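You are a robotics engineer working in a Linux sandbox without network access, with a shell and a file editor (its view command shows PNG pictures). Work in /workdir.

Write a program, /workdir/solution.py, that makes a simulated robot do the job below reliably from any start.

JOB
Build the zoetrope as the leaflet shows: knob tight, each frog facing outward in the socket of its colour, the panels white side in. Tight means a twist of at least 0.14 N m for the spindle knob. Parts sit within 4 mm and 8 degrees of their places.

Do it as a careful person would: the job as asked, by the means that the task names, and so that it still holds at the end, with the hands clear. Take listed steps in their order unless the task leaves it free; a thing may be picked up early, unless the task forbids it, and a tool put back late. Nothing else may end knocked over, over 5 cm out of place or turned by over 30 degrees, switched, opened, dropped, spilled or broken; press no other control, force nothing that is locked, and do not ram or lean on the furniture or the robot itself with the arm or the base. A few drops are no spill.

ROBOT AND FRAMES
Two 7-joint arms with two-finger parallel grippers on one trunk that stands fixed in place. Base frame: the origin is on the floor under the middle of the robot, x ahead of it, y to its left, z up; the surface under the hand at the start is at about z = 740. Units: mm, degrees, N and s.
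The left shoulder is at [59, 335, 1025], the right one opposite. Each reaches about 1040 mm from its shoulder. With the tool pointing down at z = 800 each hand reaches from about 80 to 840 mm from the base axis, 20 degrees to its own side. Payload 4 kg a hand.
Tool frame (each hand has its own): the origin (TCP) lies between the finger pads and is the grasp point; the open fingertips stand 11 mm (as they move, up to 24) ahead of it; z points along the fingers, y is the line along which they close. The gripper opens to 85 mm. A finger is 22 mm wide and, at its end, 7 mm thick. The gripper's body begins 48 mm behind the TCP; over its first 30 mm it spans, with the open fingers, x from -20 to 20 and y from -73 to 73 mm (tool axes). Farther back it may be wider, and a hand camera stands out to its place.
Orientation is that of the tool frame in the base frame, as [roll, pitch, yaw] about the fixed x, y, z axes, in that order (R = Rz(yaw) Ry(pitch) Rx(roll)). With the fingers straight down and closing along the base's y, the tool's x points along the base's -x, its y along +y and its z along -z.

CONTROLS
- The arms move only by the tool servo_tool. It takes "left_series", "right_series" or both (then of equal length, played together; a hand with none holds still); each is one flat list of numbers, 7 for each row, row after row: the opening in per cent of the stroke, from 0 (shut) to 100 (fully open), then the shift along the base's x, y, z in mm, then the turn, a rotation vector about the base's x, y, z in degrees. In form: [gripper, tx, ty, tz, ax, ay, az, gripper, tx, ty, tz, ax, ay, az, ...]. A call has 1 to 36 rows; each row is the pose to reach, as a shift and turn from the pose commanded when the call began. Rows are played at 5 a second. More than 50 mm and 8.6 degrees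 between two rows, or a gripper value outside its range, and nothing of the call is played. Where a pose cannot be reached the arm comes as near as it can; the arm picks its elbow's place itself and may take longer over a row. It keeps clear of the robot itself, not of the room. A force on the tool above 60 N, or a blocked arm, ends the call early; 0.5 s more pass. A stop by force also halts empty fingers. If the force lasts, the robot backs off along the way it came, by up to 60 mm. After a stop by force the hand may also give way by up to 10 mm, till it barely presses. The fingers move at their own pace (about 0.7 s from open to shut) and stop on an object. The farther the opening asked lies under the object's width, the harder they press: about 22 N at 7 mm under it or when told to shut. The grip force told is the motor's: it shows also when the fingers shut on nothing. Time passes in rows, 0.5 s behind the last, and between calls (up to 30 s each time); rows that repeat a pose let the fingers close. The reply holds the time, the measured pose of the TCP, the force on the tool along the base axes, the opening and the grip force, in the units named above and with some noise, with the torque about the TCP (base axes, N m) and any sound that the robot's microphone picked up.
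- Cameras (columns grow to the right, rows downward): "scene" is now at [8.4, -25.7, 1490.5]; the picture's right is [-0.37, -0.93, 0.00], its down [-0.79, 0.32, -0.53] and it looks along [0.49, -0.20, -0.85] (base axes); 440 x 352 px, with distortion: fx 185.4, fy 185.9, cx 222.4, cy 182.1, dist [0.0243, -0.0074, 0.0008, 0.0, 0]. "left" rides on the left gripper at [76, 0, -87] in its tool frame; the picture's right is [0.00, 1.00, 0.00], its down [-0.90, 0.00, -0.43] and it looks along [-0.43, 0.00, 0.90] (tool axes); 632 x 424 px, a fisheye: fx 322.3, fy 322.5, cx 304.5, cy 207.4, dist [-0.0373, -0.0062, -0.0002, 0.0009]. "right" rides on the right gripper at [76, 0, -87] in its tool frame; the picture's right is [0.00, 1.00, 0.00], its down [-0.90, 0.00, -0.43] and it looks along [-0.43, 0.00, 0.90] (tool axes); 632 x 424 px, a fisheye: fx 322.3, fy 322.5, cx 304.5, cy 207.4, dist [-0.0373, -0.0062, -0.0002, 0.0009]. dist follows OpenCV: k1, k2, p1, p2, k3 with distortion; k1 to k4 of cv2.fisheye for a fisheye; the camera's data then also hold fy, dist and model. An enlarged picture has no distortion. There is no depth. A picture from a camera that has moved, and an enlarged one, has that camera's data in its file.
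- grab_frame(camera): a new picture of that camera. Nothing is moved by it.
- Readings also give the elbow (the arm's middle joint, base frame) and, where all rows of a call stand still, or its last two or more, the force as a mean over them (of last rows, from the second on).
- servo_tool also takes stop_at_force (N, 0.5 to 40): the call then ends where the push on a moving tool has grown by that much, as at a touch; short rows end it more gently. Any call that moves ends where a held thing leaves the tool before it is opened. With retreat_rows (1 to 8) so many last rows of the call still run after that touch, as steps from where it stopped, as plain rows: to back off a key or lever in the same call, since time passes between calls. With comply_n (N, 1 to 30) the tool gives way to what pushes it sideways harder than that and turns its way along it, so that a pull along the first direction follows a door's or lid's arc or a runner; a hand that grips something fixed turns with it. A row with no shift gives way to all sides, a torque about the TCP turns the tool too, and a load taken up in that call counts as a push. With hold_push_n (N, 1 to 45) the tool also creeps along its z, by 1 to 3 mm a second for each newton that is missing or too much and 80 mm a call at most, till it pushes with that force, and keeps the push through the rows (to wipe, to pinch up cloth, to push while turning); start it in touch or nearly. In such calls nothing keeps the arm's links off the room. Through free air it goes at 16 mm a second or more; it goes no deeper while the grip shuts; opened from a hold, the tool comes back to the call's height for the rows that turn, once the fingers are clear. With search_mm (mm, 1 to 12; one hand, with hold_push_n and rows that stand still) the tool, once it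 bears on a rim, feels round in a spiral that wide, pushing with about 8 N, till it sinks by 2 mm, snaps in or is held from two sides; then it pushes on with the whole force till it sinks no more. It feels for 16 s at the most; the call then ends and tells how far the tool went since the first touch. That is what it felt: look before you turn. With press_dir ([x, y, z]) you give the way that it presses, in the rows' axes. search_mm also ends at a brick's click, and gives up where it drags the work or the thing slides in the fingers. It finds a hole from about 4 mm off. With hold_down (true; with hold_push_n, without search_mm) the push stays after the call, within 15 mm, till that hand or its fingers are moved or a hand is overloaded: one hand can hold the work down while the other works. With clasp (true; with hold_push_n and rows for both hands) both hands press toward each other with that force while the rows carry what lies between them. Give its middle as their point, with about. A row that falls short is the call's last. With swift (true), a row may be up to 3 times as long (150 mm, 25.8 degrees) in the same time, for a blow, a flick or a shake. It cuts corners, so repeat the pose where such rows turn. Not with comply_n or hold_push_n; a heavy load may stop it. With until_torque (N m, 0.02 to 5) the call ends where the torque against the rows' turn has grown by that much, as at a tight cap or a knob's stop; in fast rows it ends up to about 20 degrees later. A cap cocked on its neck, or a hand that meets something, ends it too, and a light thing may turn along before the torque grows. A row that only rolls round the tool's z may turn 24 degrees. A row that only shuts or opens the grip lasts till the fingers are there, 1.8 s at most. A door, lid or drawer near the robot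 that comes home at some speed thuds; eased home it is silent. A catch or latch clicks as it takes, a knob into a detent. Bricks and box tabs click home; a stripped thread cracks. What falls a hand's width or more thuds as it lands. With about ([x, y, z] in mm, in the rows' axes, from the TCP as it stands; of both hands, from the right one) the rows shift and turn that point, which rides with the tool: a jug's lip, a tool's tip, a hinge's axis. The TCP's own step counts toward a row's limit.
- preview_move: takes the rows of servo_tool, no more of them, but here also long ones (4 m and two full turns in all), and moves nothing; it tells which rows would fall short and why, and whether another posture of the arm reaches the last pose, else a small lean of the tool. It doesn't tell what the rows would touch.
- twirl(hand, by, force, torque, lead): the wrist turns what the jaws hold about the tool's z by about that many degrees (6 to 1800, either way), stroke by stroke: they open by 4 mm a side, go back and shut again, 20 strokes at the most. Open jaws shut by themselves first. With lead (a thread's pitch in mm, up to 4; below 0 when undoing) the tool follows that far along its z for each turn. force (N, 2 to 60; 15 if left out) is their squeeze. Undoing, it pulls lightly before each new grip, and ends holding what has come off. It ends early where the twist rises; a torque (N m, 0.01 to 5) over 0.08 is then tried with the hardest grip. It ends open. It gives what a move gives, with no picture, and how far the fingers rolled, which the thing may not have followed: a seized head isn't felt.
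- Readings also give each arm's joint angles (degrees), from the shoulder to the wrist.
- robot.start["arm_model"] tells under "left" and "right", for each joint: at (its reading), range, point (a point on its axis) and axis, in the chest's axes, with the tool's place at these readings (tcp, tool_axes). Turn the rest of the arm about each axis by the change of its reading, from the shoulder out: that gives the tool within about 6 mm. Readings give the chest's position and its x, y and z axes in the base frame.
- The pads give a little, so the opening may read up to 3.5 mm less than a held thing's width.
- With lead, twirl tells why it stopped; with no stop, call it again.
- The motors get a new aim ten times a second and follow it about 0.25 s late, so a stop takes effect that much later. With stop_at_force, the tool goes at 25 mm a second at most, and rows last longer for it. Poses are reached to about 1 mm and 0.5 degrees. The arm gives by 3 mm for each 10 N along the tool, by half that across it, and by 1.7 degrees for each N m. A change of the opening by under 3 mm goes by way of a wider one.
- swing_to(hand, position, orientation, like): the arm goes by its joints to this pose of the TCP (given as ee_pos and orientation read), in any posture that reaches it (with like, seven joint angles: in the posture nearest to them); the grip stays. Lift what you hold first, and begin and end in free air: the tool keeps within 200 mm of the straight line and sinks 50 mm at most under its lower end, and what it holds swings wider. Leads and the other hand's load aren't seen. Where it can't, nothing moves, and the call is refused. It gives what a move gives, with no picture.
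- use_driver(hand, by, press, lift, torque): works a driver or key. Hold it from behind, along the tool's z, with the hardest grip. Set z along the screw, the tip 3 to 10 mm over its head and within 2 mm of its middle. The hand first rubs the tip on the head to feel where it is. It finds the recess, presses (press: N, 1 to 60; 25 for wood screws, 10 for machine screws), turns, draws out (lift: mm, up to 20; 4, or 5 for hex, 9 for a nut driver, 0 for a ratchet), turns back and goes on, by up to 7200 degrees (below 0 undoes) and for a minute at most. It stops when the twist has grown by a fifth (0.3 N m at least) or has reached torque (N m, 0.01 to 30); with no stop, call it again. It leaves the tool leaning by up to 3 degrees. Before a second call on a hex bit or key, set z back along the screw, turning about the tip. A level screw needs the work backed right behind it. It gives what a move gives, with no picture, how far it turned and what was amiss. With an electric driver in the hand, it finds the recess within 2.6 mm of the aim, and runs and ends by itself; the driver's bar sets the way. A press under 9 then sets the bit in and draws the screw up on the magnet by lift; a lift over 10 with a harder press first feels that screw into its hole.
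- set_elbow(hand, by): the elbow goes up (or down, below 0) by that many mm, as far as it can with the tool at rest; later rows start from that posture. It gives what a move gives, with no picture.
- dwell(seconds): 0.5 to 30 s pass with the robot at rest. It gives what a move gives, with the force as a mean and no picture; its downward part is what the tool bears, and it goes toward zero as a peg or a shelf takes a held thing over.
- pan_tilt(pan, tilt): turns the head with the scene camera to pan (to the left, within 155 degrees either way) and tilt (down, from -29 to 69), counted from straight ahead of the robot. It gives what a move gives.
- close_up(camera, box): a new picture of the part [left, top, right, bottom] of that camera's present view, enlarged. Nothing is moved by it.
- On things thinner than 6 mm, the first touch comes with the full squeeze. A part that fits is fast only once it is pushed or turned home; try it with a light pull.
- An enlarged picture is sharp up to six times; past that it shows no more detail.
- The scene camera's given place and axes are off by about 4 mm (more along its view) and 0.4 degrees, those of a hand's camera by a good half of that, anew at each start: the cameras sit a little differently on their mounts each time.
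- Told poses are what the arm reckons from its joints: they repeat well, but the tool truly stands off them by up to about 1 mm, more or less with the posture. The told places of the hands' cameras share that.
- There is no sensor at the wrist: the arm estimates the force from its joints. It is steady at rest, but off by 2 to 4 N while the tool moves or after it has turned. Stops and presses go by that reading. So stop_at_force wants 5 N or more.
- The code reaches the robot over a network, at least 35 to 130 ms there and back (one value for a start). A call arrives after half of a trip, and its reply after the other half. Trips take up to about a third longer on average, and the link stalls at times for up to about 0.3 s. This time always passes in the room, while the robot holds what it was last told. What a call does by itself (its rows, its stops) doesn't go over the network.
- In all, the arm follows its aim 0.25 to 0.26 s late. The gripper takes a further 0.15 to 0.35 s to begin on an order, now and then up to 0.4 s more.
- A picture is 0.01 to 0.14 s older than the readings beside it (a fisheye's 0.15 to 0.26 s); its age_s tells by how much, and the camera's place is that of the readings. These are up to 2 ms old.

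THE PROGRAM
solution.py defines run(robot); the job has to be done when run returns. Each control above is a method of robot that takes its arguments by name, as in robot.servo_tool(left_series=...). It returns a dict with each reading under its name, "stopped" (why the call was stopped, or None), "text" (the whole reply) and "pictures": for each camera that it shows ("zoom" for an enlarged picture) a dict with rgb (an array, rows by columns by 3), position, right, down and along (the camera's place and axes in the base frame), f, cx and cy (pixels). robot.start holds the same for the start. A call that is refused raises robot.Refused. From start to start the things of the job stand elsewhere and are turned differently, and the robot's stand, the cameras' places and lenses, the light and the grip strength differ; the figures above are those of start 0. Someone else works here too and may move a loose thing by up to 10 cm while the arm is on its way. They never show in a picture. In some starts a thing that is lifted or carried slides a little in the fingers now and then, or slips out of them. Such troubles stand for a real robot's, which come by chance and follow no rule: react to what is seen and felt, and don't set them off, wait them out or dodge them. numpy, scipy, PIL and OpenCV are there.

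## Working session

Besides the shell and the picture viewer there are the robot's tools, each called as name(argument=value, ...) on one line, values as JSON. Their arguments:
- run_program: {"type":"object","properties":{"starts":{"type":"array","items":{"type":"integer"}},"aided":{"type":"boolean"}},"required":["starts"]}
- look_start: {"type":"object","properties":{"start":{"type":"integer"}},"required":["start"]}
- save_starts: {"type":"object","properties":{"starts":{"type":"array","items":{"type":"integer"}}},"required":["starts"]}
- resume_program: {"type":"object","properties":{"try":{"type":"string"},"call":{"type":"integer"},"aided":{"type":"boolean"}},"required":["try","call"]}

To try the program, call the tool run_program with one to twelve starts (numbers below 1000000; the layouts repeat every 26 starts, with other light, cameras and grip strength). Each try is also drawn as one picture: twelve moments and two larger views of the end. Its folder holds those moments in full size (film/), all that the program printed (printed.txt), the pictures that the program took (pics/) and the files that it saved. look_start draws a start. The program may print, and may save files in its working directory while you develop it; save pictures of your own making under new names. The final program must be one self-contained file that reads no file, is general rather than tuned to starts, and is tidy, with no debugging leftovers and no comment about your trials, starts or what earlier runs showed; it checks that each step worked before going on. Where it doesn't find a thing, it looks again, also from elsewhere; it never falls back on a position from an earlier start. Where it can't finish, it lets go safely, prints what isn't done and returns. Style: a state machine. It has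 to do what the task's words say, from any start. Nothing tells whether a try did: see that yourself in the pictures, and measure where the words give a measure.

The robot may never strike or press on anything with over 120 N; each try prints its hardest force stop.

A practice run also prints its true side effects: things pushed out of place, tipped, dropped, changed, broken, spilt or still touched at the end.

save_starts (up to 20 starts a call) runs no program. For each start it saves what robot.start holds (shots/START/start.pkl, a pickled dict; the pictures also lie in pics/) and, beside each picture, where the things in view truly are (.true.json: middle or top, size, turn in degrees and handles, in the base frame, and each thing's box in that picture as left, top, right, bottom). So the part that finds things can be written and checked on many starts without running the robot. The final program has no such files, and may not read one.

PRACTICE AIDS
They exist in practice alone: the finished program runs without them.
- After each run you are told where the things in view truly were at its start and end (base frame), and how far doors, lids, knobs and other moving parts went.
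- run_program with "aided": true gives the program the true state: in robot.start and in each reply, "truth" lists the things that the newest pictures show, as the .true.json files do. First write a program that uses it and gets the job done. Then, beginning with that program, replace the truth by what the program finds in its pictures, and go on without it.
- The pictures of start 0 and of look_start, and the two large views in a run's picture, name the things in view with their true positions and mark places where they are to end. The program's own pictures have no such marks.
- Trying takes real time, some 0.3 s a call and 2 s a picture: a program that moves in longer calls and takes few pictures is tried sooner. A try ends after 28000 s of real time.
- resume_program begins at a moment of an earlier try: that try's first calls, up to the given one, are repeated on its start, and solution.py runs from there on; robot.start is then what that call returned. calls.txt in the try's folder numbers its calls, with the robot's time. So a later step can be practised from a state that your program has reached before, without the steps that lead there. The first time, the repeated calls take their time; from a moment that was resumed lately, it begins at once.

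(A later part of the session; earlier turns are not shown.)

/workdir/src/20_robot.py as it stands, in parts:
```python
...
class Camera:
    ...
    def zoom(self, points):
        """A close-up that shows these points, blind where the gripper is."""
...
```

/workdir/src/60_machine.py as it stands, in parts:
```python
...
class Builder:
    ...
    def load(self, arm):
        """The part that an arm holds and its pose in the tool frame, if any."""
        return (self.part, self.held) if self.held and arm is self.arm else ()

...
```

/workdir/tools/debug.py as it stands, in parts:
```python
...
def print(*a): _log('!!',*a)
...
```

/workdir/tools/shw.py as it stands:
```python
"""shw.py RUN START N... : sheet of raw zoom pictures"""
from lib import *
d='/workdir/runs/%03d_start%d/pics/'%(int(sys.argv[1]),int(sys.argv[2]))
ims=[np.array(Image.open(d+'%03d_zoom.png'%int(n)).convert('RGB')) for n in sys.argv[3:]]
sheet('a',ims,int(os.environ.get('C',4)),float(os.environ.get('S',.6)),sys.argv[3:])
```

```bash
cd /workdir; cat src/50_plan.py
```

```text
# --------------------------------------------------------------------------
# Planning: which arm, which grasp, which way
# --------------------------------------------------------------------------

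CRUISE = 850.0      # The hand and its load cross the table above this height.
TAKE_OFF = 780.0    # A load is lifted straight up to this height at least.
STANDOFF = 50.0     # A grasp is looked at once more from so far back.
PLAY = 9.0          # The fingers open by so much to let go.
STEEP = 133.0       # Near the table the fingers point down by this much at least, counted from straight up.


class Way(Enum):
    """What follows when a part has been taken."""

    DIRECT = auto()     # It goes to its seat.
    HANDED = auto()     # The other hand looks at it and, if need be, takes it over.
    ASIDE = auto()      # It is put down at a better place.


Plan = namedtuple("Plan", "cost arm grasp way station spin", defaults=(Way.DIRECT, None, 0.0))


def raised(tool, body, height):
    """A tool pose lifted until a body of balls in its frame is above this height."""
    return tool.shifted(UP * max(0.0, height - (tool(body[:, :3])[:, 2] - body[:, 3]).min()))


def laden(opening, part, held):
    """The balls of a gripper and of the part that it holds at this pose in the tool frame."""
    return np.r_[gripper_body(round(opening)), np.c_[held(part.body[:, :3]), part.body[:, 3]]]


def lookouts(part, tool):
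    """The two tool poses from which a part in the other hand is looked at before it is taken at this pose."""
    back = backed(tool, 2 * STANDOFF)
    return [back.shifted(back.R[:, 1] * side * max(50.0, part.size)) for side in (-0.7, 0.7)]


def tightness(gap, room):
    """The cost of a pose that leaves this gap to other things and this room to the arm's limits."""
    return np.inf if gap < 1.0 or room < 0 else max(0.0, 8 - gap) + max(0.0, 10 - room) / 3


def cheapest(plans, count=None):
    return sorted((plan for plan in plans if plan[0] < np.inf), key=lambda plan: plan[0])[:count]


def one_per_grasp(plans, count):
    return cheapest({id(plan.grasp): plan for plan in reversed(plans)}.values(), count)


class Planner:
    def __init__(self, rig, scene):
        self.rig, self.scene = rig, scene

    def route(self, arm, goal, part=None, held=None):
        """Rows that take an arm up, across and down to a pose, clear of everything; None if there is no way.

        A load goes slowly, no higher than it must, and away from the table's edge.
        """
        other, start = self.rig.other(arm), arm.pose
        solids = np.r_[self.scene.solids(part), moved(other.pose, gripper_solids(other.width))]
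        body = laden(arm.width, part, held) if part else gripper_body(round(max(arm.width, arm.opening)))
        pace, lowest, slope = (0.75 * PACE, TAKE_OFF, 0.5 * PACE) if part else (PACE, CRUISE, 0.0)
        first, last = raised(start, body, lowest), raised(goal, body, CRUISE)

        def least_height(row, pose):
            return next((height for height in np.arange(min(CRUISE, lowest + slope * row), CRUISE + 190, 20)
                         if clearance(solids, body, raised(pose, body, height), 15) > 14), None)

        def by_way_of(detour):
            across = [first] + arm.leg(first, last, pace / (1 + abs(detour) / 200), arm.joints[6])
            bulge = np.sin(np.pi * np.r_[0, eased(len(across) - 1)]) * detour * min(1.0, len(across) / 19)
            across = [pose.shifted(EX * by) for pose, by in zip(across, bulge)]
            heights = list(itertools.takewhile(bool, itertools.starmap(least_height, enumerate(across))))
            if len(heights) < len(across):
                return None
            apart = np.maximum(0, abs(np.subtract.outer(range(len(across)), range(len(across)))) - 1)
            rows = [raised(pose, body, height) for pose, height in zip(across, (heights - slope * apart).max(1))]
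            if arm.room(*rows, winding=False) < -1 or any(clearance(solids, body, pose, 15) < 12 for pose in rows):
                return None
            up, down = arm.leg(start, rows[0], PACE / 2), arm.leg(rows[-1], goal, PACE / 2)
            return up * int(start.gap(rows[0])[0] > 0) + rows[1:] + down * int(rows[-1].gap(goal)[0] > 0.01)

        def risk(rows):
            places = [(pose @ held)(part.middle) for pose in rows]
            return sum((place[2] - TABLE) * (1 + max(0.0, 170 - self.scene.from_edge(place)) / 20) for place in places)

        ways = filter(None, map(by_way_of, (0, 65, 130, -130) if part else (0, -130, 130)))
        return min(ways, key=risk, default=None) if part else next(ways, None)

    def viewpoints(self, arm, thing, point, distance, face):
        """Pairs of tool poses, best first, that show a point of a thing from two sides, and a face with this normal.

        A panel is looked at from both its sides if it stands; else, or if that was in vain, face on.
        """
        solids, screens, found = self.scene.solids(), self.scene.solids(thing), []
        face = thing.pose.R[:, 0] if isinstance(thing, Panel) else face
        on_edge = isinstance(thing, Panel) and thing.stands and len(thing.misses) % 2 == 0
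        for yaw, (pitch, aside), farther in itertools.product(
                arm.pose.yaw + np.arange(0, 360, 30), ((0, 0), (0, 14), (-15, 0), (-30, 10), (25, 14)), (0, 50)):
            axes = fingers_down(yaw, pitch)
            look = axes @ turn(-EY * aside) @ UP
            middle = Pose(axes, point - axes @ LENS - (distance + farther) * look)
            pair = [middle.shifted(side * (level(heading(face)) if on_edge else axes[:, 1])) for side in (-42, 42)]
            room = arm.room(*pair)
            if room > 0:
                gap = min(clearance(solids, gripper_body(STROKE), pose) for pose in pair)
                sight = np.concatenate([np.linspace(point, pose(LENS), 28)[3:] for pose in pair])
                hidden = max(0.0, 22 - distances(screens, sight).min()) ** 2 / (24 if thing else 160)
                glancing = 24 * max(0.0, 0.6 - abs(face @ look)) * (not on_edge)
                cost = arm.pose.gap(middle)[1] / 40 + (aside + 2 * abs(pitch) + farther / 2) / 10 + hidden + glancing
                found.append((tightness(gap - 16, room) + cost, sorted(pair, key=lambda pose: arm.pose.gap(pose)[0])))
        return [pair for _, pair in cheapest(found, 12)]

    def picks(self, part, grasps, count=12, more_solids=()):
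        """The best ways to take a part where it is."""
        others = self.scene.solids(part)
        solids = np.array([*others, *more_solids])
        covered = clearance(others, part.body, part.pose.shifted(UP * 20), 1) < 0
        steep = [(grasp.cost + (180 - tool.tilt) / 15 + 10 * covered + 5 * part.fumbled(grasp), grasp, tool)
                 for grasp in grasps for tool in [part.pose @ grasp.tool] if tool.tilt > STEEP]
        found = []
        for cost, grasp, tool in cheapest(steep):
            if len(found) >= count and cost > found[-1].cost - 4:
                break
            gap = clearance(solids, gripper_body(grasp.opening), tool, 8)
            if gap > 1:
                gap = min([gap, clearance(solids, gripper_body(grasp.width), tool, 8)] + [
                    clearance(solids, gripper_body(grasp.opening), backed(tool, by), 8) for by in (20, STANDOFF)])
                sight = np.linspace(part.place, backed(tool, STANDOFF)(LENS), 30)[5:]
                cost += max(0.0, 12 - distances(others, sight).min()) / 2
                lifted = raised(tool, laden(grasp.width, part, grasp.tool.inv()), CRUISE + 25)
                stops = tool, backed(tool, STANDOFF), lifted
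                found = cheapest(found + [Plan(cost + 2 * arm.parked + tightness(gap, arm.room(*stops)), arm, grasp)
                                          for arm in self.rig.arms.values() if arm not in part.barred], count)
        return found

    def spare_picks(self, part, count=12, more_solids=()):
        return self.picks(part, part.spare_grasps(), count, [*moved(part.pose, part.solids[1:]), *more_solids])

    def seatings(self, part, picks, spin, daring):
        """The ways on from these picks into a seat, if the platter is first spun by this angle.

        daring is how much of the margins of reach and clearance may be used up.
        """
        scene, found = self.scene, []
        axis = Pose(p=scene.foot.pose.p)
        spun = axis @ Pose(turn(UP * spin)) @ axis.inv()
        built = [thing for thing in scene.parts if thing.fitted]
        solids = np.concatenate([scene.solids(part, *built)] + [moved(spun @ it.pose, it.solids) for it in built])
        for pick, station in itertools.product(picks, scene.stations(part)):
            seat = spun @ self.seat_for(pick.arm, part, station, pick.grasp.tool)
            tool, load = seat @ pick.grasp.tool, laden(pick.grasp.width, part, pick.grasp.tool.inv())
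            above = raised(tool, load, CRUISE + (50 if isinstance(part, Panel) else 25))
            room = pick.arm.room(tool, above.shifted(part.sidestep * seat.R[:, 0]))
            if room + daring > 0:
                gap = clearance(solids, gripper_body(pick.grasp.width + PLAY), tool, 8)
                found.append(pick._replace(cost=pick.cost + tightness(gap + daring, room + daring),
                                           station=station, spin=spin))
        return cheapest(found)

    def seat_for(self, arm, part, station, tool):
        """A part's seat; for a round part, turned so that the arm's last joint is far from its limits."""
        seat = self.scene.seat(part, station)
        if station is None:
            wrist = arm.posture(seat @ tool)[0][6]
            seat = seat @ Pose(turn(UP * arm.sign * (wrist - np.clip(wrist, -90, 90))))
        return seat

    def after_spin(self, part, picks, daring):
        """The ways into a seat after the least spin that brings many seats into reach."""
        def rank(plans):
            spin = plans[0].spin
            return plans[0].cost - 2 * len({plan.station for plan in plans}) + abs(spin) / 60 + (spin > 0)

        spins = [] if self.scene.stations(part) == [None] else np.arange(-180, 180, 22.5)
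        options = [self.seatings(part, picks, spin, daring) for spin in spins if spin]
        return [plan._replace(cost=plan.cost + 8) for plan in min(filter(None, options), key=rank, default=[])]

    def ways_in(self, part, picks, daring):
        """The ways into a seat, with a spin only if one is needed."""
        plans = self.seatings(part, picks, 0.0, daring)
        if not picks or (plans and plans[0].cost < picks[0].cost + 14):
            return plans
        return cheapest(plans + self.after_spin(part, picks, daring))

    def plans(self, part, aside):
        """The ways, best first, to take a part and build it in, or only to put it aside."""
        def then(way, cost, picks):
            return [pick._replace(cost=pick.cost + cost, way=way) for pick in picks]

        picks = self.picks(part, part.grasps(), 36)
        if picks and isinstance(part, Panel) and not part.stands:
            return then(Way.HANDED, 30, picks)
        direct = [] if aside else self.ways_in(part, picks, -0.5)
        if direct or (picks and not isinstance(part, Panel)):
            return direct or then(Way.ASIDE, 30, picks)
        return (then(Way.ASIDE if aside else Way.HANDED, 30, self.spare_picks(part))
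                or then(Way.ASIDE, 40, self.picks(part, part.rough_grasps())))

    def drags(self, panel):
        """Ways, the shortest first, to draw a panel along the table to where it can be taken: a touch and that pose."""
        solids, start = self.scene.solids(panel), panel.pose
        on_table = panel.lowest(start) < TABLE + BOARD + 15 and abs(start.R[2, 0]) > 0.3
        touches = self.picks(panel, panel.touches(), 40) if on_table else []

        def gaps(pose):
            return np.minimum(distances(solids, pose(panel.body[:, :3])).min(1), 9)

        def can_be_taken(pose):
            panel.pose = pose
            picks, panel.pose = self.spare_picks(panel, 1), start
            return picks and picks[0].cost < 16

        def keeps_clear(touch, course):
            tools, body = [pose @ touch.grasp.tool for pose in course], gripper_body(touch.grasp.opening)
            return touch.arm.room(*tools) > 0 and all(clearance(solids, body, tool, 8) > 1 for tool in tools)

        least = gaps(start) - 1
        for length, spin, bearing in itertools.product(range(30, 211, 30), (0, 40, -40), range(0, 360, 15)):
            course = [Pose(turn(UP * spin * t), start(panel.middle) + level(bearing) * length * t)
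                      @ Pose(start.R) @ Pose(p=-panel.middle) for t in np.linspace(1, 0, length // 15 + 3)]
            if touches and self.scene.from_edge(course[0](panel.middle)) > 70 and all(
                    (gaps(pose) > least).all() for pose in course):
                touch = next((touch for touch in touches if keeps_clear(touch, course)), None)
                if touch and can_be_taken(course[0]):
                    yield touch, course[0]

    def hindrance(self, part):
        """The built-in part, if any, that most keeps the fingers from a frog in the drum or from the knob under it."""
        def cost_without(frog):
            pose, frog.pose = frog.pose, None
            plans, frog.pose = self.plans(part, True), pose
            return plans[0].cost if plans else np.inf, norm(frog.place - part.place)

        scene = self.scene
        if not scene.near_platter(part):
            return None
        if part.place[2] < scene.platter.pose.p[2]:
            return scene.platter if part is scene.knob else None
        near = [frog for frog in scene.frogs if frog.fitted and norm(frog.place - part.place) < 85]
        return min(near, key=cost_without, default=None)

    def hub_turns(self, arm, spin):
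        """Tool poses at which an arm can take the platter's hub and spin it, best first."""
        platter, found = self.scene.platter, []
        solids = self.scene.solids(platter, self.scene.knob)
        for yaw in np.arange(0, 360, 11.25):
            tool = platter.pose @ Pose(turn(UP * yaw)) @ Platter.HUB_GRASP.tool
            wrist = arm.posture(tool)[0][6]
            room = min(arm.room(tool, tool.shifted(UP * 100)), (168 - abs(wrist - arm.sign * spin)) / 2)
            gap = clearance(solids, gripper_body(Platter.HUB_GRASP.opening), tool, 8)
            found.append((tightness(gap, room) + abs(wrist - arm.joints[6]) / 90, tool))
        return [tool for _, tool in cheapest(found, 6)]

    def takeovers(self, giver, part, held):
        """The ways to take a part out of the hand that holds it, such that it can then be built in.

        A panel whose top is not free is taken by its foot, to be handed back.
        """
        fingers, taker = moved(held.inv(), gripper_solids(giver.width + PLAY)), self.rig.other(giver)

        def gap(grasp):
            body, before = gripper_body(grasp.opening), lookouts(part, grasp.tool) + [backed(grasp.tool, STANDOFF)]
            return min(clearance(fingers, body, grasp.tool) + 1, *(clearance(fingers, body, at) - 15 for at in before))

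        def free(grasps, way):
            return cheapest([Plan(grasp.cost + tightness(gap(grasp), 10), taker, grasp, way) for grasp in grasps], 40)

        picks = free(part.grasps(), Way.ASIDE if part is self.scene.knob else Way.DIRECT)
        if not picks and isinstance(part, Panel):
            return free(part.from_other_end(part.grasps()), Way.HANDED)
        return one_per_grasp(self.ways_in(part, picks, -0.5) or picks, 10)

    def within_reach(self, part, takeovers):
        """Those takeovers, best first, that the other hand can go on to from where it has looked at the part."""
        solids, found = self.scene.solids(part), []
        for plan in takeovers:
            arm, tool, body = plan.arm, part.pose @ plan.grasp.tool, gripper_body(plan.grasp.opening)
            if angle_between(tool.R[:, 2], arm.pose.R[:, 2]) < 70:
                gap = min(clearance(solids, body, backed(tool, by)) for by in (0, STANDOFF))
                cost = plan.cost + tightness(gap - 10, arm.room(tool)) + arm.pose.gap(tool)[1] / 30
                found.append(plan._replace(cost=cost))
        return cheapest(found)

    def meetings(self, giver, part, held):
        """Poses of a part, best first, at which the other hand can take it over, each with that hand's grasp."""
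        taker, solids = self.rig.other(giver), self.scene.solids(part)
        takeovers, found = self.takeovers(giver, part, held), []
        if not takeovers:
            return []
        for rise, slant, roll, place in itertools.product((45, 20, 0, 65), (0, 25, -25), range(0, 360, 20),
                                                          block((400, 470, 540), (0, 100, -100), (900, 980))):
            pose = Pose(turn(UP * taker.sign * (90 + slant)) @ turn(EY * (90 - rise)) @ turn(UP * roll), place)
            pose = Panel.upended(pose) if takeovers[0].way is Way.HANDED else pose
            give = pose @ held.inv()
            if give.R[2, 2] < 0.1 and give.R[1, 2] * taker.sign > 0.3:
                room = giver.room(give, backed(give, 2 * STANDOFF))
                over_drum = norm((place - self.scene.foot.pose.p)[:2]) < 190
                risk = 3 * over_drum + place[2] / 60 + max(0.0, 200 - self.scene.from_edge(place)) / 20
                for plan in takeovers if room > 3 else ():
                    take = pose @ plan.grasp.tool
                    both = min(room, taker.room(take, backed(take, 2 * STANDOFF)))
                    found.append((plan.cost + risk + tightness(8, both / 2 - 2) + abs(slant) / 25
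                                  + giver.pose.gap(give)[1] / 90, pose, plan.grasp))

        def is_clear(pose, grasp):
            stops = [backed(pose @ tool, by) for tool in (held.inv(), grasp.tool) for by in (0, 2 * STANDOFF)]
            return all(clearance(solids, gripper_body(STROKE), tool) > margin
                       for tools, margin in ((stops, 25), (lookouts(part, pose @ grasp.tool), 10)) for tool in tools)

        clear = ((pose, grasp) for _, pose, grasp in cheapest(found, 500) if is_clear(pose, grasp))
        return list(itertools.islice(clear, 30))

    def blocking(self):
        """The parts that must be found or moved before the platter can go onto the spindle."""
        scene = self.scene
        if scene.platter.fitted or not scene.platter.pose:
            return []
        if norm((scene.platter.place - scene.foot.pose.p)[:2]) < Platter.RADIUS + 50:
            return [scene.platter]
        return [part for part in scene.small_loose_parts() if not part.pose or self.in_the_way(part)]

    def in_the_way(self, part):
        """Whether a loose part would be under the platter, or too near it to be taken, once that is on."""
        drum = moved(self.scene.foot.pose, post(Platter.RADIUS + 4, 0, Foot.COLLAR + Platter.RIM))
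        gap = clearance(drum, part.body, part.pose, 60)
        if gap > 50 or gap < 3:
            return gap < 3
        if part.pose.tilt > 20:
            return not self.spare_picks(part, 1, drum)
        return not self.picks(part, part.grasps(), 1, drum)

    def free_spots(self, arm, part, held):
        """Poses, best first, at which a held part can be put down: upright if the grasp allows it, else turned anew."""
        if held.tilt > STEEP:
            if isinstance(part, Panel):
                return [part.rack_pose @ station for station in STATIONS[::4]]
            axes = turn(UP * part.pose.yaw)
        else:
            axes = turn(UP * 90) @ (arm.pose.R if arm.pose.tilt > STEEP else fingers_down(arm.pose.yaw)) @ held.R
        options = (self.spots_for(arm, part, held, Pose(turn(UP * by) @ axes)) for by in (0, 90, -90, 180))
        return next(filter(None, options), [])

    def spots_for(self, arm, part, held, turned):
        """The free spots for a part that is turned like this, if possible near by and in reach of both arms."""
        scene, found = self.scene, []
        solids = scene.solids(part)
        for spot in scene.work_area():
            under = {scene.ground(at, part) for at in spot + arc(0.6 * part.size, 0, 8)[:, 0]}
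            if len(under) == 1 and norm(spot - scene.foot.pose.p) > Platter.RADIUS + 30 + min(part.size, 90):
                pose = turned.shifted(np.r_[(spot - turned(part.middle))[:2], max(under) - part.lowest(turned)])
                tool = pose @ held.inv()
                stops = tool, tool.shifted(UP * 130)
                load, higher = laden(arm.width + 20, part, held), solids[solids[:, 11] > max(under)]
                gap = min(clearance(solids, load, tool.shifted(UP * 30)) - 18, clearance(higher, load, tool),
                          clearance(higher, part.body, pose) - 12)
                other = min(6.0, tightness(8, self.rig.other(arm).room(*stops, winding=False)))
                far = norm(spot - part.place) + max(0.0, 200 - scene.from_edge(spot)) ** 2 / 12
                found.append((tightness(gap, arm.room(*stops)) + other + far / 60, pose))
        return [pose for _, pose in cheapest(found, 6)]
```

```bash
cd /workdir; awk '$2>780 && $2<1150' runs/033_start150/calls.txt | awk '{printf "%s:%s:%s  ", $1,$2,substr($4,1,5)}'; echo; ls runs/033_start150/pics | head -8
```

```text
353:781.9:servo  354:783.7:servo  355:783.8:close  356:784.7:close  357:788.9:previ  358:790.8:servo  359:790.9:close  360:792.4:servo  361:792.5:close  362:793.3:previ  363:798.9:servo  364:801.0:servo  365:802.8:servo  366:802.9:close  367:804.8:servo  368:807.0:servo  369:808.3:servo  370:810.1:servo  371:811.8:servo  372:812.0:previ  373:816.4:servo  374:816.5:close  375:816.9:close  376:819.1:servo  377:819.3:close  378:820.1:close  379:821.5:servo  380:822.6:servo  381:823.6:servo  382:826.4:servo  383:828.5:servo  384:832.0:servo  385:832.1:close  386:834.3:servo  387:836.4:servo  388:836.5:close  389:837.5:close  390:840.0:previ  391:843.5:servo  392:843.6:close  393:845.1:servo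  394:845.2:close  395:846.8:previ  396:853.0:servo  397:854.9:servo  398:855.0:close  399:856.6:servo  400:858.8:servo  401:860.1:servo  402:862.6:servo  403:864.3:servo  404:864.5:previ  405:871.1:servo  406:876.4:servo  407:876.5:close  408:877.0:close  409:879.2:servo  410:879.3:close  411:879.7:close  412:881.0:servo  413:882.1:servo  414:883.1:servo  415:887.3:servo  416:887.5:close  417:889.6:servo  418:891.5:servo  419:891.6:close  420:892.5:close  421:894.7:previ  422:898.5:servo  423:898.6:close  424:900.2:servo  425:900.4:close  426:902.8:previ  427:910.7:servo  428:912.5:servo  429:914.4:servo  430:914.7:close  431:916.2:servo  432:918.5:servo  433:919.7:servo  434:921.6:servo  435:923.2:servo  436:924.1:previ  437:932.0:servo  438:933.6:servo  439:933.8:previ  440:938.4:servo  441:938.5:close  442:938.7:previ  443:939.9:servo  444:940.1:close  445:941.4:previ  446:942.7:servo  447:944.1:servo  448:944.2:close  449:945.8:servo  450:948.0:servo  451:949.3:servo  452:951.6:servo  453:953.5:servo  454:956.3:servo  455:961.6:servo  456:966.8:swing  457:967.0:previ  458:972.4:servo  459:973.5:servo  460:973.6:close  461:976.0:servo  462:976.7:previ  463:980.2:servo  464:981.2:servo  465:981.4:close  466:985.6:servo  467:990.5:servo  468:992.4:servo  469:994.2:servo  470:994.5:previ  471:996.7:servo  472:996.8:close  473:998.3:servo  474:998.4:close  475:1003.2:servo  476:1003.6:previ  477:1005.8:servo  478:1006.0:close  479:1007.4:servo  480:1007.6:close  481:1008.3:previ  482:1012.8:servo  483:1014.6:servo  484:1014.7:close  485:1016.3:servo  486:1018.6:servo  487:1019.8:servo  488:1022.4:servo  489:1024.0:servo  490:1024.2:previ  491:1027.3:servo  492:1027.4:close  493:1030.0:servo  494:1030.1:previ  495:1031.2:servo  496:1031.3:close  497:1033.8:servo  498:1034.0:previ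  499:1035.0:servo  500:1035.1:close  501:1037.7:servo  502:1037.8:previ  503:1038.9:servo  504:1039.0:close  505:1041.5:servo  506:1042.1:previ  507:1045.5:servo  508:1046.6:servo  509:1046.7:close  510:1049.7:servo  511:1051.9:servo  512:1053.0:servo  513:1053.2:previ  514:1055.8:servo  515:1055.9:close  516:1057.8:close  517:1062.3:servo  518:1063.8:servo  519:1064.8:servo  520:1065.0:previ  521:1066.0:servo  522:1066.1:close  523:1067.9:close  524:1072.4:servo  525:1073.9:servo  526:1074.0:previ  527:1075.1:servo  528:1075.2:close  529:1077.0:close  530:1079.9:servo  531:1080.9:servo  532:1081.6:previ  533:1087.4:servo  534:1088.6:servo  535:1094.1:servo  536:1095.9:servo  537:1097.8:servo  538:1098.0:previ  539:1100.4:servo  540:1100.6:close  541:1102.0:servo  542:1102.1:close  543:1114.6:previ  544:1116.1:servo  545:1116.2:close  546:1117.8:servo  547:1117.9:close  548:1118.9:close  549:1122.5:servo  550:1123.3:previ  551:1124.6:servo  552:1124.7:close  553:1126.2:servo  554:1126.3:close  555:1127.2:close  556:1130.6:servo  557:1131.5:previ  558:1132.7:servo  559:1132.8:close  560:1134.3:servo  561:1134.4:close  562:1135.3:close  563:1138.6:servo  564:1139.4:previ  565:1141.1:servo  566:1141.2:close  567:1142.7:servo  568:1142.8:close  569:1143.2:close  570:1146.6:servo  571:1147.4:previ  572:1148.7:servo  573:1148.8:close  
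000_left.json
000_left.png
000_right.json
000_right.png
000_scene.json
000_scene.png
001_left.json
001_left.png
```

```bash
cd /workdir; cat runs/033_start150/pics/300_zoom.json 2>/dev/null | head -30; ls runs/033_start150/pics | sed -n 440,470p; cat > /tmp/idx.py <<'E'
import sys
d='/workdir/runs/%03d_start%d/'%(int(sys.argv[1]),int(sys.argv[2]))
import glob,os,json
n=0
P={int(os.path.basename(f).split('_')[0]):f for f in glob.glob(d+'pics/*.json')}
for l in open(d+'calls.txt'):
    a=l.split()
    if a[3] in('close_up','grab_frame'):
        n+=1
        if float(sys.argv[3])<float(a[1])<float(sys.argv[4]):
            j=json.load(open(P[n])) if n in P else {}
            print(n,a[0],a[1],[round(x) for x in j.get('position',[])],[round(x,2) for x in j.get('along',[])])
print(n,max(P))
E
python3 /tmp/idx.py 33 150 880 1130
```

```text
155_zoom.png
1561_zoom.json
1561_zoom.png
1567_zoom.json
1567_zoom.png
1573_zoom.json
1573_zoom.png
1579_zoom.json
1579_zoom.png
157_zoom.json
157_zoom.png
1580_zoom.json
1580_zoom.png
1582_zoom.json
1582_zoom.png
1583_zoom.json
1583_zoom.png
1589_zoom.json
1589_zoom.png
1595_zoom.json
1595_zoom.png
1601_zoom.json
1601_zoom.png
1607_zoom.json
1607_zoom.png
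1613_zoom.json
1613_zoom.png
1618_zoom.json
1618_zoom.png
1626_zoom.json
1626_zoom.png
119 416 887.5 [] []
120 419 891.6 [] []
121 420 892.5 [371, -159, 934] [0.33, 0.27, -0.9]
122 423 898.6 [] []
123 425 900.4 [] []
124 430 914.7 [] []
125 441 938.5 [445, -184, 935] [-0.09, 0.42, -0.9]
126 444 940.1 [] []
127 448 944.2 [] []
128 460 973.6 [] []
129 465 981.4 [] []
130 472 996.8 [] []
131 474 998.4 [] []
132 478 1006.0 [] []
133 480 1007.6 [] []
134 484 1014.7 [] []
135 492 1027.4 [] []
136 496 1031.3 [] []
137 500 1035.1 [] []
138 504 1039.0 [] []
139 509 1046.7 [] []
140 515 1055.9 [] []
141 516 1057.8 [] []
142 522 1066.1 [] []
143 523 1067.9 [] []
144 528 1075.2 [] []
145 529 1077.0 [] []
146 540 1100.6 [] []
147 542 1102.1 [] []
148 545 1116.2 [] []
149 547 1117.9 [] []
150 548 1118.9 [] []
151 552 1124.7 [433, -185, 985] [-0.02, 0.43, -0.9]
152 554 1126.3 [433, -185, 984] [-0.02, 0.43, -0.9]
153 555 1127.2 [] []
637 2025
```

```bash
cd /workdir; cat > /tmp/idx.py <<'E'
import sys
d='/workdir/runs/%03d_start%d/'%(int(sys.argv[1]),int(sys.argv[2]))
import glob,os,json
n=0
P=sorted((int(os.path.basename(f).split('_')[0]),f) for f in glob.glob(d+'pics/*zoom.json'))
for l in open(d+'calls.txt'):
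    a=l.split()
    if a[3] in('close_up',):
        if float(sys.argv[3])<float(a[1])<float(sys.argv[4]):
            j=json.load(open(P[n][1]))
            print(P[n][0],a[0],a[1],[round(x) for x in j.get('position',[])],[round(x,2) for x in j.get('along',[])])
        n+=1
print(n,len(P))
E
python3 /tmp/idx.py 33 150 880 1130
```

```text
454 416 887.5 [419, -113, 931] [0.42, 0.07, -0.91]
457 419 891.6 [420, -112, 980] [0.42, 0.07, -0.91]
458 420 892.5 [420, -112, 980] [0.42, 0.07, -0.91]
461 423 898.6 [657, 164, 1023] [-0.07, 0.43, -0.9]
463 425 900.4 [741, 177, 1023] [-0.07, 0.42, -0.9]
469 430 914.7 [704, 281, 847] [-0.1, -0.83, -0.55]
480 441 938.5 [598, -91, 1034] [-0.12, 0.9, -0.41]
483 444 940.1 [528, -103, 1029] [-0.11, 0.9, -0.42]
487 448 944.2 [559, -63, 992] [-0.11, 0.91, -0.41]
500 460 973.6 [430, 9, 958] [-0.38, -0.53, -0.76]
505 465 981.4 [432, -223, 897] [-0.38, -0.53, -0.76]
512 472 996.8 [463, -135, 1082] [-0.25, -0.35, -0.9]
514 474 998.4 [394, -86, 1082] [-0.25, -0.35, -0.9]
518 478 1006.0 [342, -279, 1012] [-0.25, -0.35, -0.9]
520 480 1007.6 [411, -328, 1012] [-0.25, -0.35, -0.9]
525 484 1014.7 [436, -352, 934] [-0.33, 0.27, -0.9]
533 492 1027.4 [439, -116, 983] [-0.35, 0.25, -0.9]
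537 496 1031.3 [439, -118, 984] [-0.35, 0.25, -0.9]
541 500 1035.1 [440, -117, 984] [-0.34, 0.25, -0.91]
545 504 1039.0 [438, -118, 984] [-0.34, 0.25, -0.91]
550 509 1046.7 [452, 110, 924] [-0.35, 0.26, -0.9]
556 515 1055.9 [429, -110, 997] [-0.24, 0.18, -0.95]
557 516 1057.8 [429, -110, 997] [-0.24, 0.18, -0.95]
563 522 1066.1 [356, -60, 997] [0.31, -0.2, -0.93]
565 523 1067.9 [355, -60, 997] [0.31, -0.2, -0.93]
570 528 1075.2 [327, -38, 991] [0.5, -0.35, -0.79]
571 529 1077.0 [327, -38, 991] [0.5, -0.35, -0.79]
582 540 1100.6 [460, -139, 1082] [-0.29, -0.32, -0.9]
584 542 1102.1 [396, -83, 1082] [-0.29, -0.32, -0.9]
587 545 1116.2 [393, -150, 1030] [-0.29, -0.32, -0.9]
589 547 1117.9 [330, -93, 1031] [-0.29, -0.32, -0.9]
590 548 1118.9 [330, -93, 1030] [-0.29, -0.32, -0.9]
595 552 1124.7 [356, -138, 1039] [-0.29, -0.32, -0.9]
597 554 1126.3 [419, -194, 1039] [-0.29, -0.32, -0.9]
598 555 1127.2 [419, -194, 1039] [-0.29, -0.32, -0.9]
630 630
```

```bash
cd /workdir/tools; S=.55 python3 shw.py 33 150 461 463 469 480 483 487 500 505 512 514 518 520 525 533 550 556
```

```text
(no output)
```

View /workdir/pics/a.png

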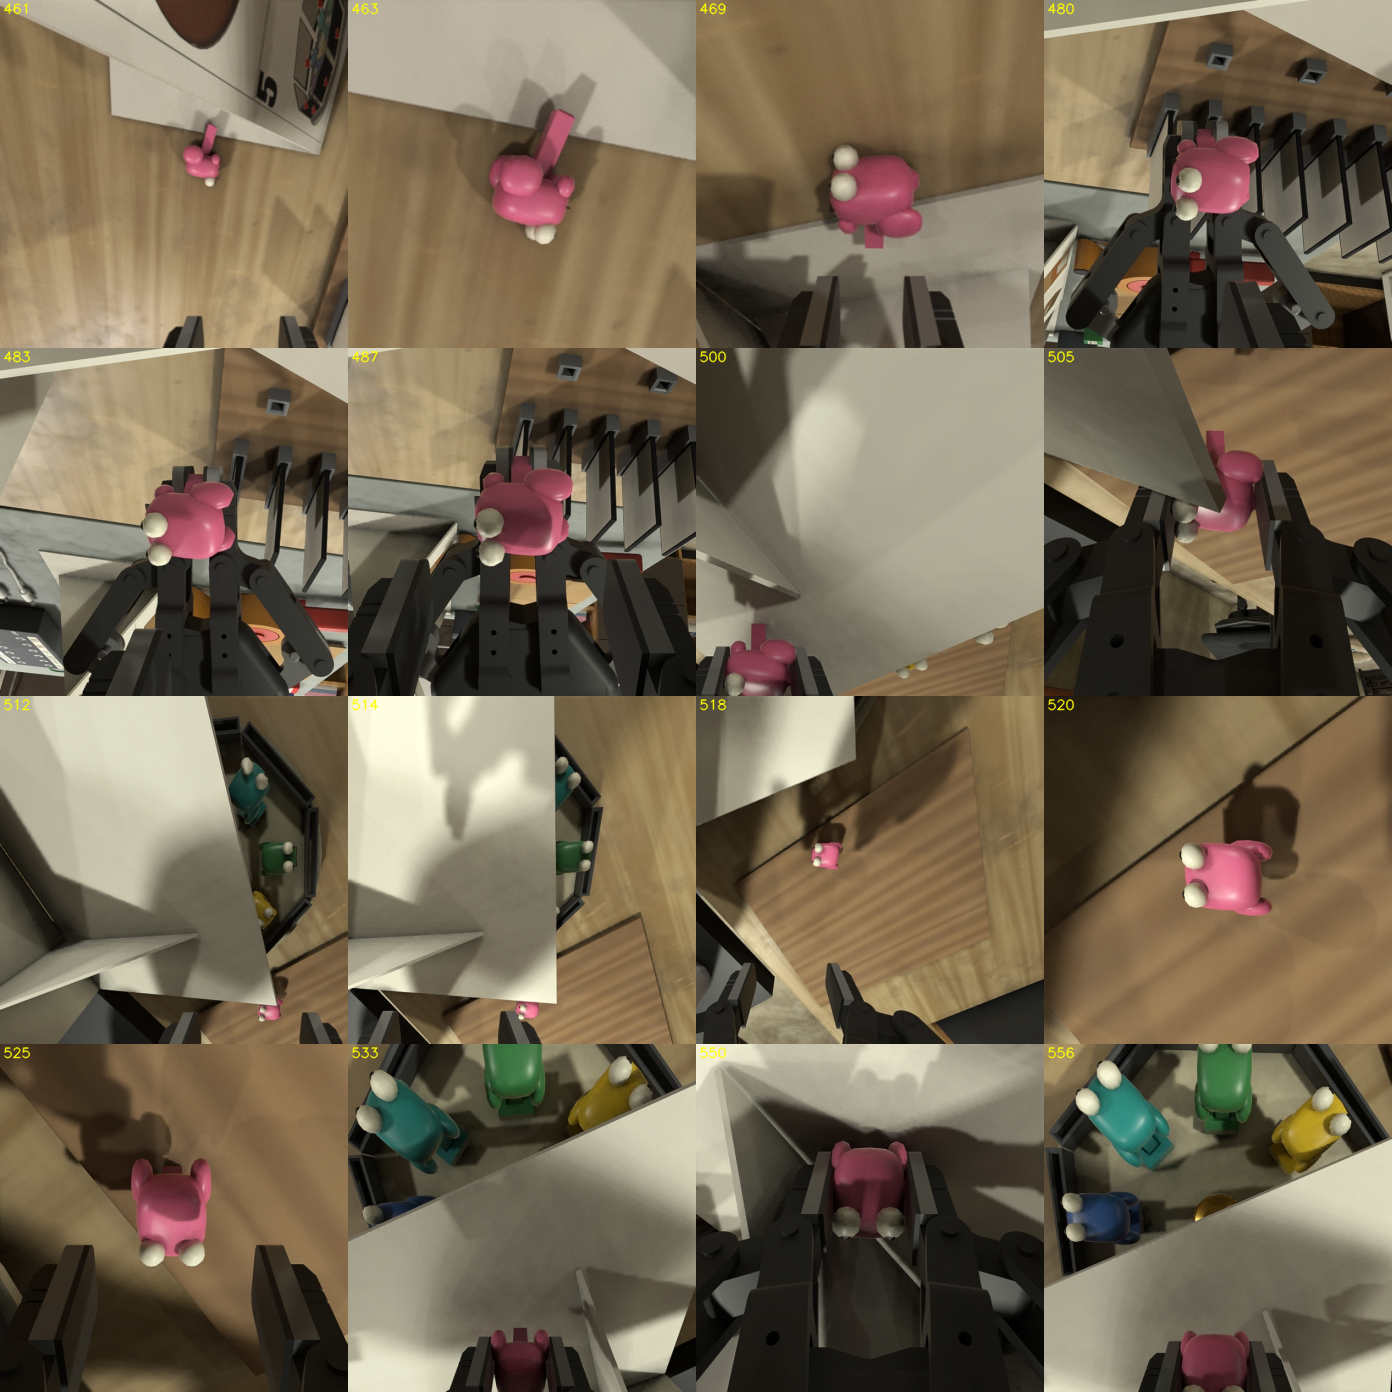

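```bash
cd /workdir; grep -n "class Leaflet" -A32 src/30_parts.py; grep -n "def gripper_body" -B25 -A25 src/20_robot.py; grep -n "def solids" -A16 src/45_scene.py; sed -n '/^class Arm/,/^class Rig/p' src/20_robot.py
```

```text
63:class Leaflet(Thing):
64-    """A tent card; the origin is the middle of its front edge."""
65-
66-    name = "leaflet"
67-    PAPER = (1.01, 1.0, 0.96)
68-    FACE = Pose(turn(-60 * EY)) @ Pose(p=151 * EX)
69-    CLOUD = FACE(block(np.linspace(-155, 155, 9), np.linspace(-215, 215, 13), [0]))
70-    lines = placed(FACE, rectangle(151, 210.5, 0, 14, 18))
71-    solids = np.concatenate([solid((-151, 151), (-211, 211), (-40, 0), frame=FACE),
72-                             solid((140, 305), (-211, 211), (0, 262))])
73-
74-
75-class Foot(Thing):
76-    name = "foot"
77-    RADIUS, COLLAR, SPINDLE = 87.0, 32.0, 82.0
78-    COLLAR_CLOUD = np.concatenate([arc(26, 20, 16)[:, 0], arc(26, COLLAR, 16)[:, 0]])
79-    lines = np.concatenate([arc(RADIUS, 15, 36, 0, 220), arc(RADIUS, 3, 14, 180, 100), arc(22.7, COLLAR, 16)])
80-    solids = np.concatenate([post(RADIUS, 0, 15), post(65, 0, 22), post(23, 0, COLLAR), post(4, 0, SPINDLE)])
81-
82-    def edges(self, pose, view):
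83-        bearing = heading(pose.inv()(view.pose.p))
84-        return np.concatenate([arc(self.RADIUS, 15, 40, bearing + 180, 220), arc(22.7, self.COLLAR, 30, bearing, 240),
85-                               flanks(3.95, self.COLLAR, 72, bearing, 10), arc(2.0, self.SPINDLE, 10)])
86-
87-
88-class Part(Thing):
89-    """A thing that is built in.
90-
91-    clouds are its convex pieces and body is a set of balls that fills it. All
92-    of it lies within size of its middle, and it is held at its handle. It goes
93-    into its seat along its z, by travel from where it enters; before that it is
94-    held off along its x by sidestep, so that the seat can be seen. A fit with at
95-    least the merit sure counts as having found it. misses are the places where
17:    def solids(self, *left_out):
18-        return np.concatenate([solid((100, 1500), (-1500, 1500), (TABLE - 100, TABLE))] + [
19-            moved(thing.pose, thing.solids) for thing in self.things if thing.pose and thing not in left_out])
20-
21-    def ground(self, point, *left_out):
22-        """The height of the table, the board or the platter under a point."""
23-        heights = [TABLE]
24-        for thing, top in ((self.rack, BOARD), (self.board, BOARD), (self.platter, Platter.FLOOR)):
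25-            if thing.pose and thing not in left_out:
26-                inside = distances(thing.solids[:1], thing.pose.inv()([point]) * (1, 1, 0) + UP)[0, 0] < 0
27-                heights += [thing.pose.p[2] + top] * int(inside)
28-        return max(heights)
29-
30-    def from_edge(self, point):
31-        """How far a point is inside the table's edges; the rack stands in its near left corner."""
32-        x, y, _ = point - self.rack.pose.p
33-        return min(x + 205, 490 - x, y + 995, 205 - y)
class Arm:
    """One arm: its readings, its reach and its moves."""

    def __init__(self, rig, side):
        self.rig, self.side = rig, side
        self.sign = 1.0 if side == "left" else -1.0
        model = rig.robot.start["arm_model"][side]
        joints = np.array(model["point"])
        self.shoulder = np.r_[joints[0, :2], joints[1, 2]] + rig.reading["chest position"]
        self.upper, self.fore = norm(joints[3] - joints[1]), norm(joints[5] - joints[3])
        self.hand = norm(model["tcp"] - joints[5])
        self.park = Pose(fingers_down(45 * self.sign), (270, 550 * self.sign, 1110))
        self.opening = min(STROKE, self.width)
        self.camera = Camera(rig, side)
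        self.mount = self.pose.inv() @ self.camera.lens.told

    def _read(self, name):
        return np.array(self.rig.reading[f"{self.side}_{name}"], float)

    @property
    def pose(self):
        axes = Rotation.from_euler("xyz", self._read("orientation"), degrees=True).as_matrix()
        return Pose(axes, self._read("ee_pos"))

    @property
    def width(self):
        return float(self._read("grip_width"))

    @property
    def joints(self):
        return self._read("joint angles")

    @property
    def clouds(self):
        """The convex pieces of the gripper, without its camera."""
        return [self.pose(block(*(np.linspace(*span, 5) for span in box[:3]))) for box in jaw_boxes(self.width)]

    def steady_torque(self, count):
        """The torque about the vertical, as the mean of so many readings."""
        return np.mean([self.rig.call("dwell", seconds=0.5)[f"{self.side}_torque"][2] for _ in range(count)])

    # Kinematics, with the elbow straight up and the links' small sideways offsets left out.

    def posture(self, pose):
        """The joint angles for a pose, and how much farther the arm could stretch."""
        wrist = pose.p - self.hand * pose.R[:, 2] - self.shoulder
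        upper, fore = self.upper, self.fore
        bend = np.arccos(np.clip((wrist @ wrist - upper ** 2 - fore ** 2) / (2 * upper * fore), -1, 1))
        lean = angle_between(UP, wrist) - heading([upper + fore * np.cos(bend), fore * np.sin(bend)])
        hand = (turn(UP * heading(wrist)) @ turn(EY * (lean + np.degrees(bend)))).T @ pose.R
        joints = [-self.sign * heading(wrist), lean, 0.0, np.degrees(bend), self.sign * heading(hand[:, 2]),
                  angle_between(UP, hand[:, 2]), -self.sign * heading(hand[2])]
        return np.array(joints), upper + fore - norm(wrist)

    def room(self, *poses, winding=True):
        """How far, in about degrees, the arm stays from its limits at these poses; below 0 they are out of reach."""
        rooms = []
        for pose in poses:
            q, stretch = self.posture(pose)
            rooms += [120 - abs(q[1]), 142 - q[3], (150 - abs(q[4])) / 2, 113 - q[5], q[5] - 12, (stretch - 4) / 2]
            if winding:
                rooms.append((168 - abs(q[6])) / 2)
        return min(rooms)

    def leg(self, start, end, pace=PACE, wrist=None):
        """The rows of a straight move. Given the last joint's angle, it turns the way that keeps it in range."""
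        lean = angle_between(start.R[:, 2], end.R[:, 2]) * unit(np.cross(start.R[:, 2], end.R[:, 2]))
        roll = turn_vector((turn(lean) @ start.R).T @ end.R)[2]

        def at(t):
            return Pose(turn(lean * t) @ start.R @ turn(UP * roll * t), start.p + t * (end.p - start.p))

        if wrist is not None:
            for t in np.linspace(0, 1, 9):
                wrist += wrap(self.posture(at(t))[0][6] - wrist)
            if abs(wrist) > 180:
                roll -= 360 * np.sign(wrist) * self.sign
        count = int(np.ceil(max(norm(end.p - start.p) / pace, np.hypot(norm(lean), roll) / 6.2, 1)))
        return [at(t) for t in eased(count)]

    # Moves.

    def _series(self, rows, origin):
        series, last = [], np.zeros(3)
        for pose in rows:
            short = turn_vector(pose.R @ origin.R.T)
            last = min(short, short - 360 * unit(short), key=lambda vector: norm(vector - last))
            series += [100 * self.opening / STROKE, *(pose.p - origin.p), *last]
        return {f"{self.side}_series": [float(value) for value in series]}

    def way_home(self):
        """Rows that lead up, over everything on the table, to the parking place."""
        x, y, z = self.pose.p
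        high = Pose(self.pose.R, (min(x, 430.0), y, max(z, 1080.0)))
        return self.leg(self.pose, high) + self.leg(high, self.park, wrist=self.joints[6])

    def can_follow(self, rows, onward):
        """Asks the robot whether it can go through these rows from where it is, and on through some more poses."""
        some = [rows[int(k)] for k in np.linspace(0, len(rows) - 1, min(len(rows), 24))] + onward
        try:
            reply = self.rig.robot.preview_move(**self._series(some, self.pose))
        except self.rig.robot.Refused:
            return False
        return "fall short" not in reply["text"]

    def play(self, rows, origin=None, **options):
        """One servo call through these rows; origin is the pose taken as commanded now."""
        return self.rig.call("servo_tool", **self._series(rows, origin or self.pose), **options)

    def follow(self, rows, again=True):
        """Goes through free air and comes to rest at the last row."""
        origin, waiting = self.pose, rows + rows[-1:]
        while waiting:
            batch = list(itertools.takewhile(lambda pose: origin.gap(pose)[1] < 165, waiting[:36]))
            stopped = self.play(batch, origin)["stopped"]
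            if stopped:
                raise Setback(f"the {self.side} arm {stopped}")
            origin, waiting = batch[-1], waiting[len(batch):]
        distance, angle = self.pose.gap(origin)
        if distance > 2.5 or angle > 1.5:
            if not again or norm(self._read("contact_force")) > 10:
                raise Setback(f"the {self.side} arm fell short by {distance:.0f} mm and {angle:.0f} degrees")
            self.follow(self.leg(self.pose, origin), again=False)

    def move(self, target, pace=PACE):
        self.follow(self.leg(self.pose, target, pace))

    def feel(self, target, force, step=2.0):
        """Goes straight toward a pose until it touches something; tells whether it did."""
        return bool(self.play(self.leg(self.pose, target, step)[:36], stop_at_force=force)["stopped"])

    def grip(self, opening):
        self.opening = min(opening, STROKE)
        self.play([self.pose] * 4)

    def swing(self, target):
        """Goes by the joints to a pose, and into the posture that the kinematics above describe."""
        self.rig.call("swing_to", hand=self.side, position=target.p.tolist(), like=self.posture(target)[0].tolist(),
                      orientation=Rotation.from_matrix(target.R).as_euler("xyz", degrees=True).tolist())

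    @property
    def drift(self):
        """How far the shoulder or the wrist has slipped toward its mirrored posture."""
        return 180.0 if self.joints[5] < 0 else abs(self.joints[0] - self.posture(self.pose)[0][0])

    @property
    def parked(self):
        return self.pose.gap(self.park)[0] < 10


class Rig:
```

View /workdir/runs/033_start150/film/05_911s.png

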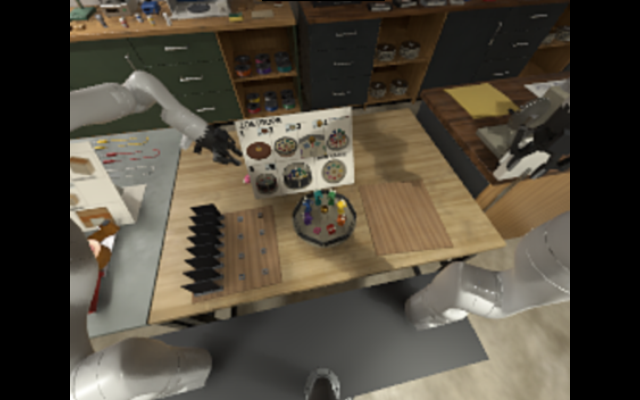

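```bash
cd /workdir; cat > solution.py <<'E'
def run(robot):
    r=robot.start
    print(r["left_ee_pos"],r["left_orientation"],r["left_grip_width"])
    g=max(0,r["left_grip_width"]-7)/85*100
    def shot():
        robot.close_up(camera="scene",box=[120,70,300,214])
        robot.grab_frame(camera="left")
    shot()
    for k in range(6):
        rows=[]
        for i in range(1,6): rows+=[g,0,0,5*i,0,0,0]
        r=robot.servo_tool(left_series=rows+rows[-7:])
        print(r["left_ee_pos"],r["left_contact_force"],r["stopped"])
        shot()
E
```

```text
(no output)
```

resume_program(try="033_start150", call=435)

```text
start 150: the program ran to its end; ended at 931 s after 20 calls; force stops 0; side effects: zoe frog pink is still touched; zoetrope leaflet is still touched; picture: runs/034_start150/film.png
truly, at the start (base frame, mm): zoetrope foot middle [428.0, -110.0, 781.0], turned -113.0 degrees; zoetrope platter middle [375.0, -506.0, 771.0], turned -162.0 degrees; hopping frog middle [211.0, 313.0, 761.0], turned -15.0 degrees; drum panel middle [251.0, 297.0, 801.0], turned -89.0 degrees; hopping frog middle [221.0, -62.0, 767.0], turned -74.0 degrees; drum panel middle [289.0, 298.0, 801.0], turned -89.0 degrees; hopping frog middle [386.0, 94.0, 784.0], turned -128.0 degrees; drum panel middle [327.0, 298.0, 801.0], turned -89.0 degrees; hopping frog middle [258.0, 3.0, 777.0], turned 146.0 degrees; drum panel middle [365.0, 299.0, 801.0], turned -89.0 degrees; hopping frog middle [601.0, 299.0, 779.0], turned 27.0 degrees; drum panel middle [403.0, 299.0, 801.0], turned -89.0 degrees; hopping frog middle [436.0, 176.0, 787.0], turned -14.0 degrees; drum panel middle [441.0, 300.0, 801.0], turned -89.0 degrees; hopping frog middle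 [249.0, 177.0, 781.0], turned 71.0 degrees; drum panel middle [479.0, 300.0, 801.0], turned -89.0 degrees
truly, at the end (base frame, mm): zoetrope foot middle [428.0, -110.0, 781.0], turned -113.0 degrees; zoetrope platter middle [428.0, -110.0, 792.0], turned -80.0 degrees; hopping frog middle [363.0, -121.0, 799.0], turned -80.0 degrees; drum panel middle [251.0, 297.0, 801.0], turned -89.0 degrees; hopping frog middle [389.0, -164.0, 805.0], turned -35.0 degrees; drum panel middle [289.0, 298.0, 801.0], turned -89.0 degrees; hopping frog middle [439.0, -176.0, 811.0], turned 10.0 degrees; drum panel middle [327.0, 298.0, 801.0], turned -89.0 degrees; hopping frog middle [482.0, -148.0, 815.0], turned 55.0 degrees; drum panel middle [365.0, 299.0, 801.0], turned -89.0 degrees; hopping frog middle [493.0, -99.0, 817.0], turned 100.0 degrees; drum panel middle [403.0, 299.0, 801.0], turned -89.0 degrees; hopping frog middle [466.0, -57.0, 814.0], turned 144.0 degrees; drum panel middle [441.0, 300.0, 801.0], turned -89.0 degrees; hopping frog middle [417.0, -46.0, 808.0], turned -170.0 degrees; drum panel middle [479.0, 300.0, 801.0], turned -89.0 degrees
[686.3, 144.5, 790.4] [172.6, 30.3, 74.5] 8.1
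[685.8, 144.6, 815.0] [0.2, 0.3, -0.2] None
[685.7, 143.8, 840.0] [-0.2, 0.0, 0.8] None
[686.3, 143.8, 864.6] [-0.7, 0.8, 0.4] None
[686.2, 144.2, 890.8] [0.4, 1.7, 0.3] None
[686.2, 143.7, 915.0] [0.6, 0.7, 0.8] None
[686.4, 144.7, 940.1] [1.1, -1.0, 0.0] None
```

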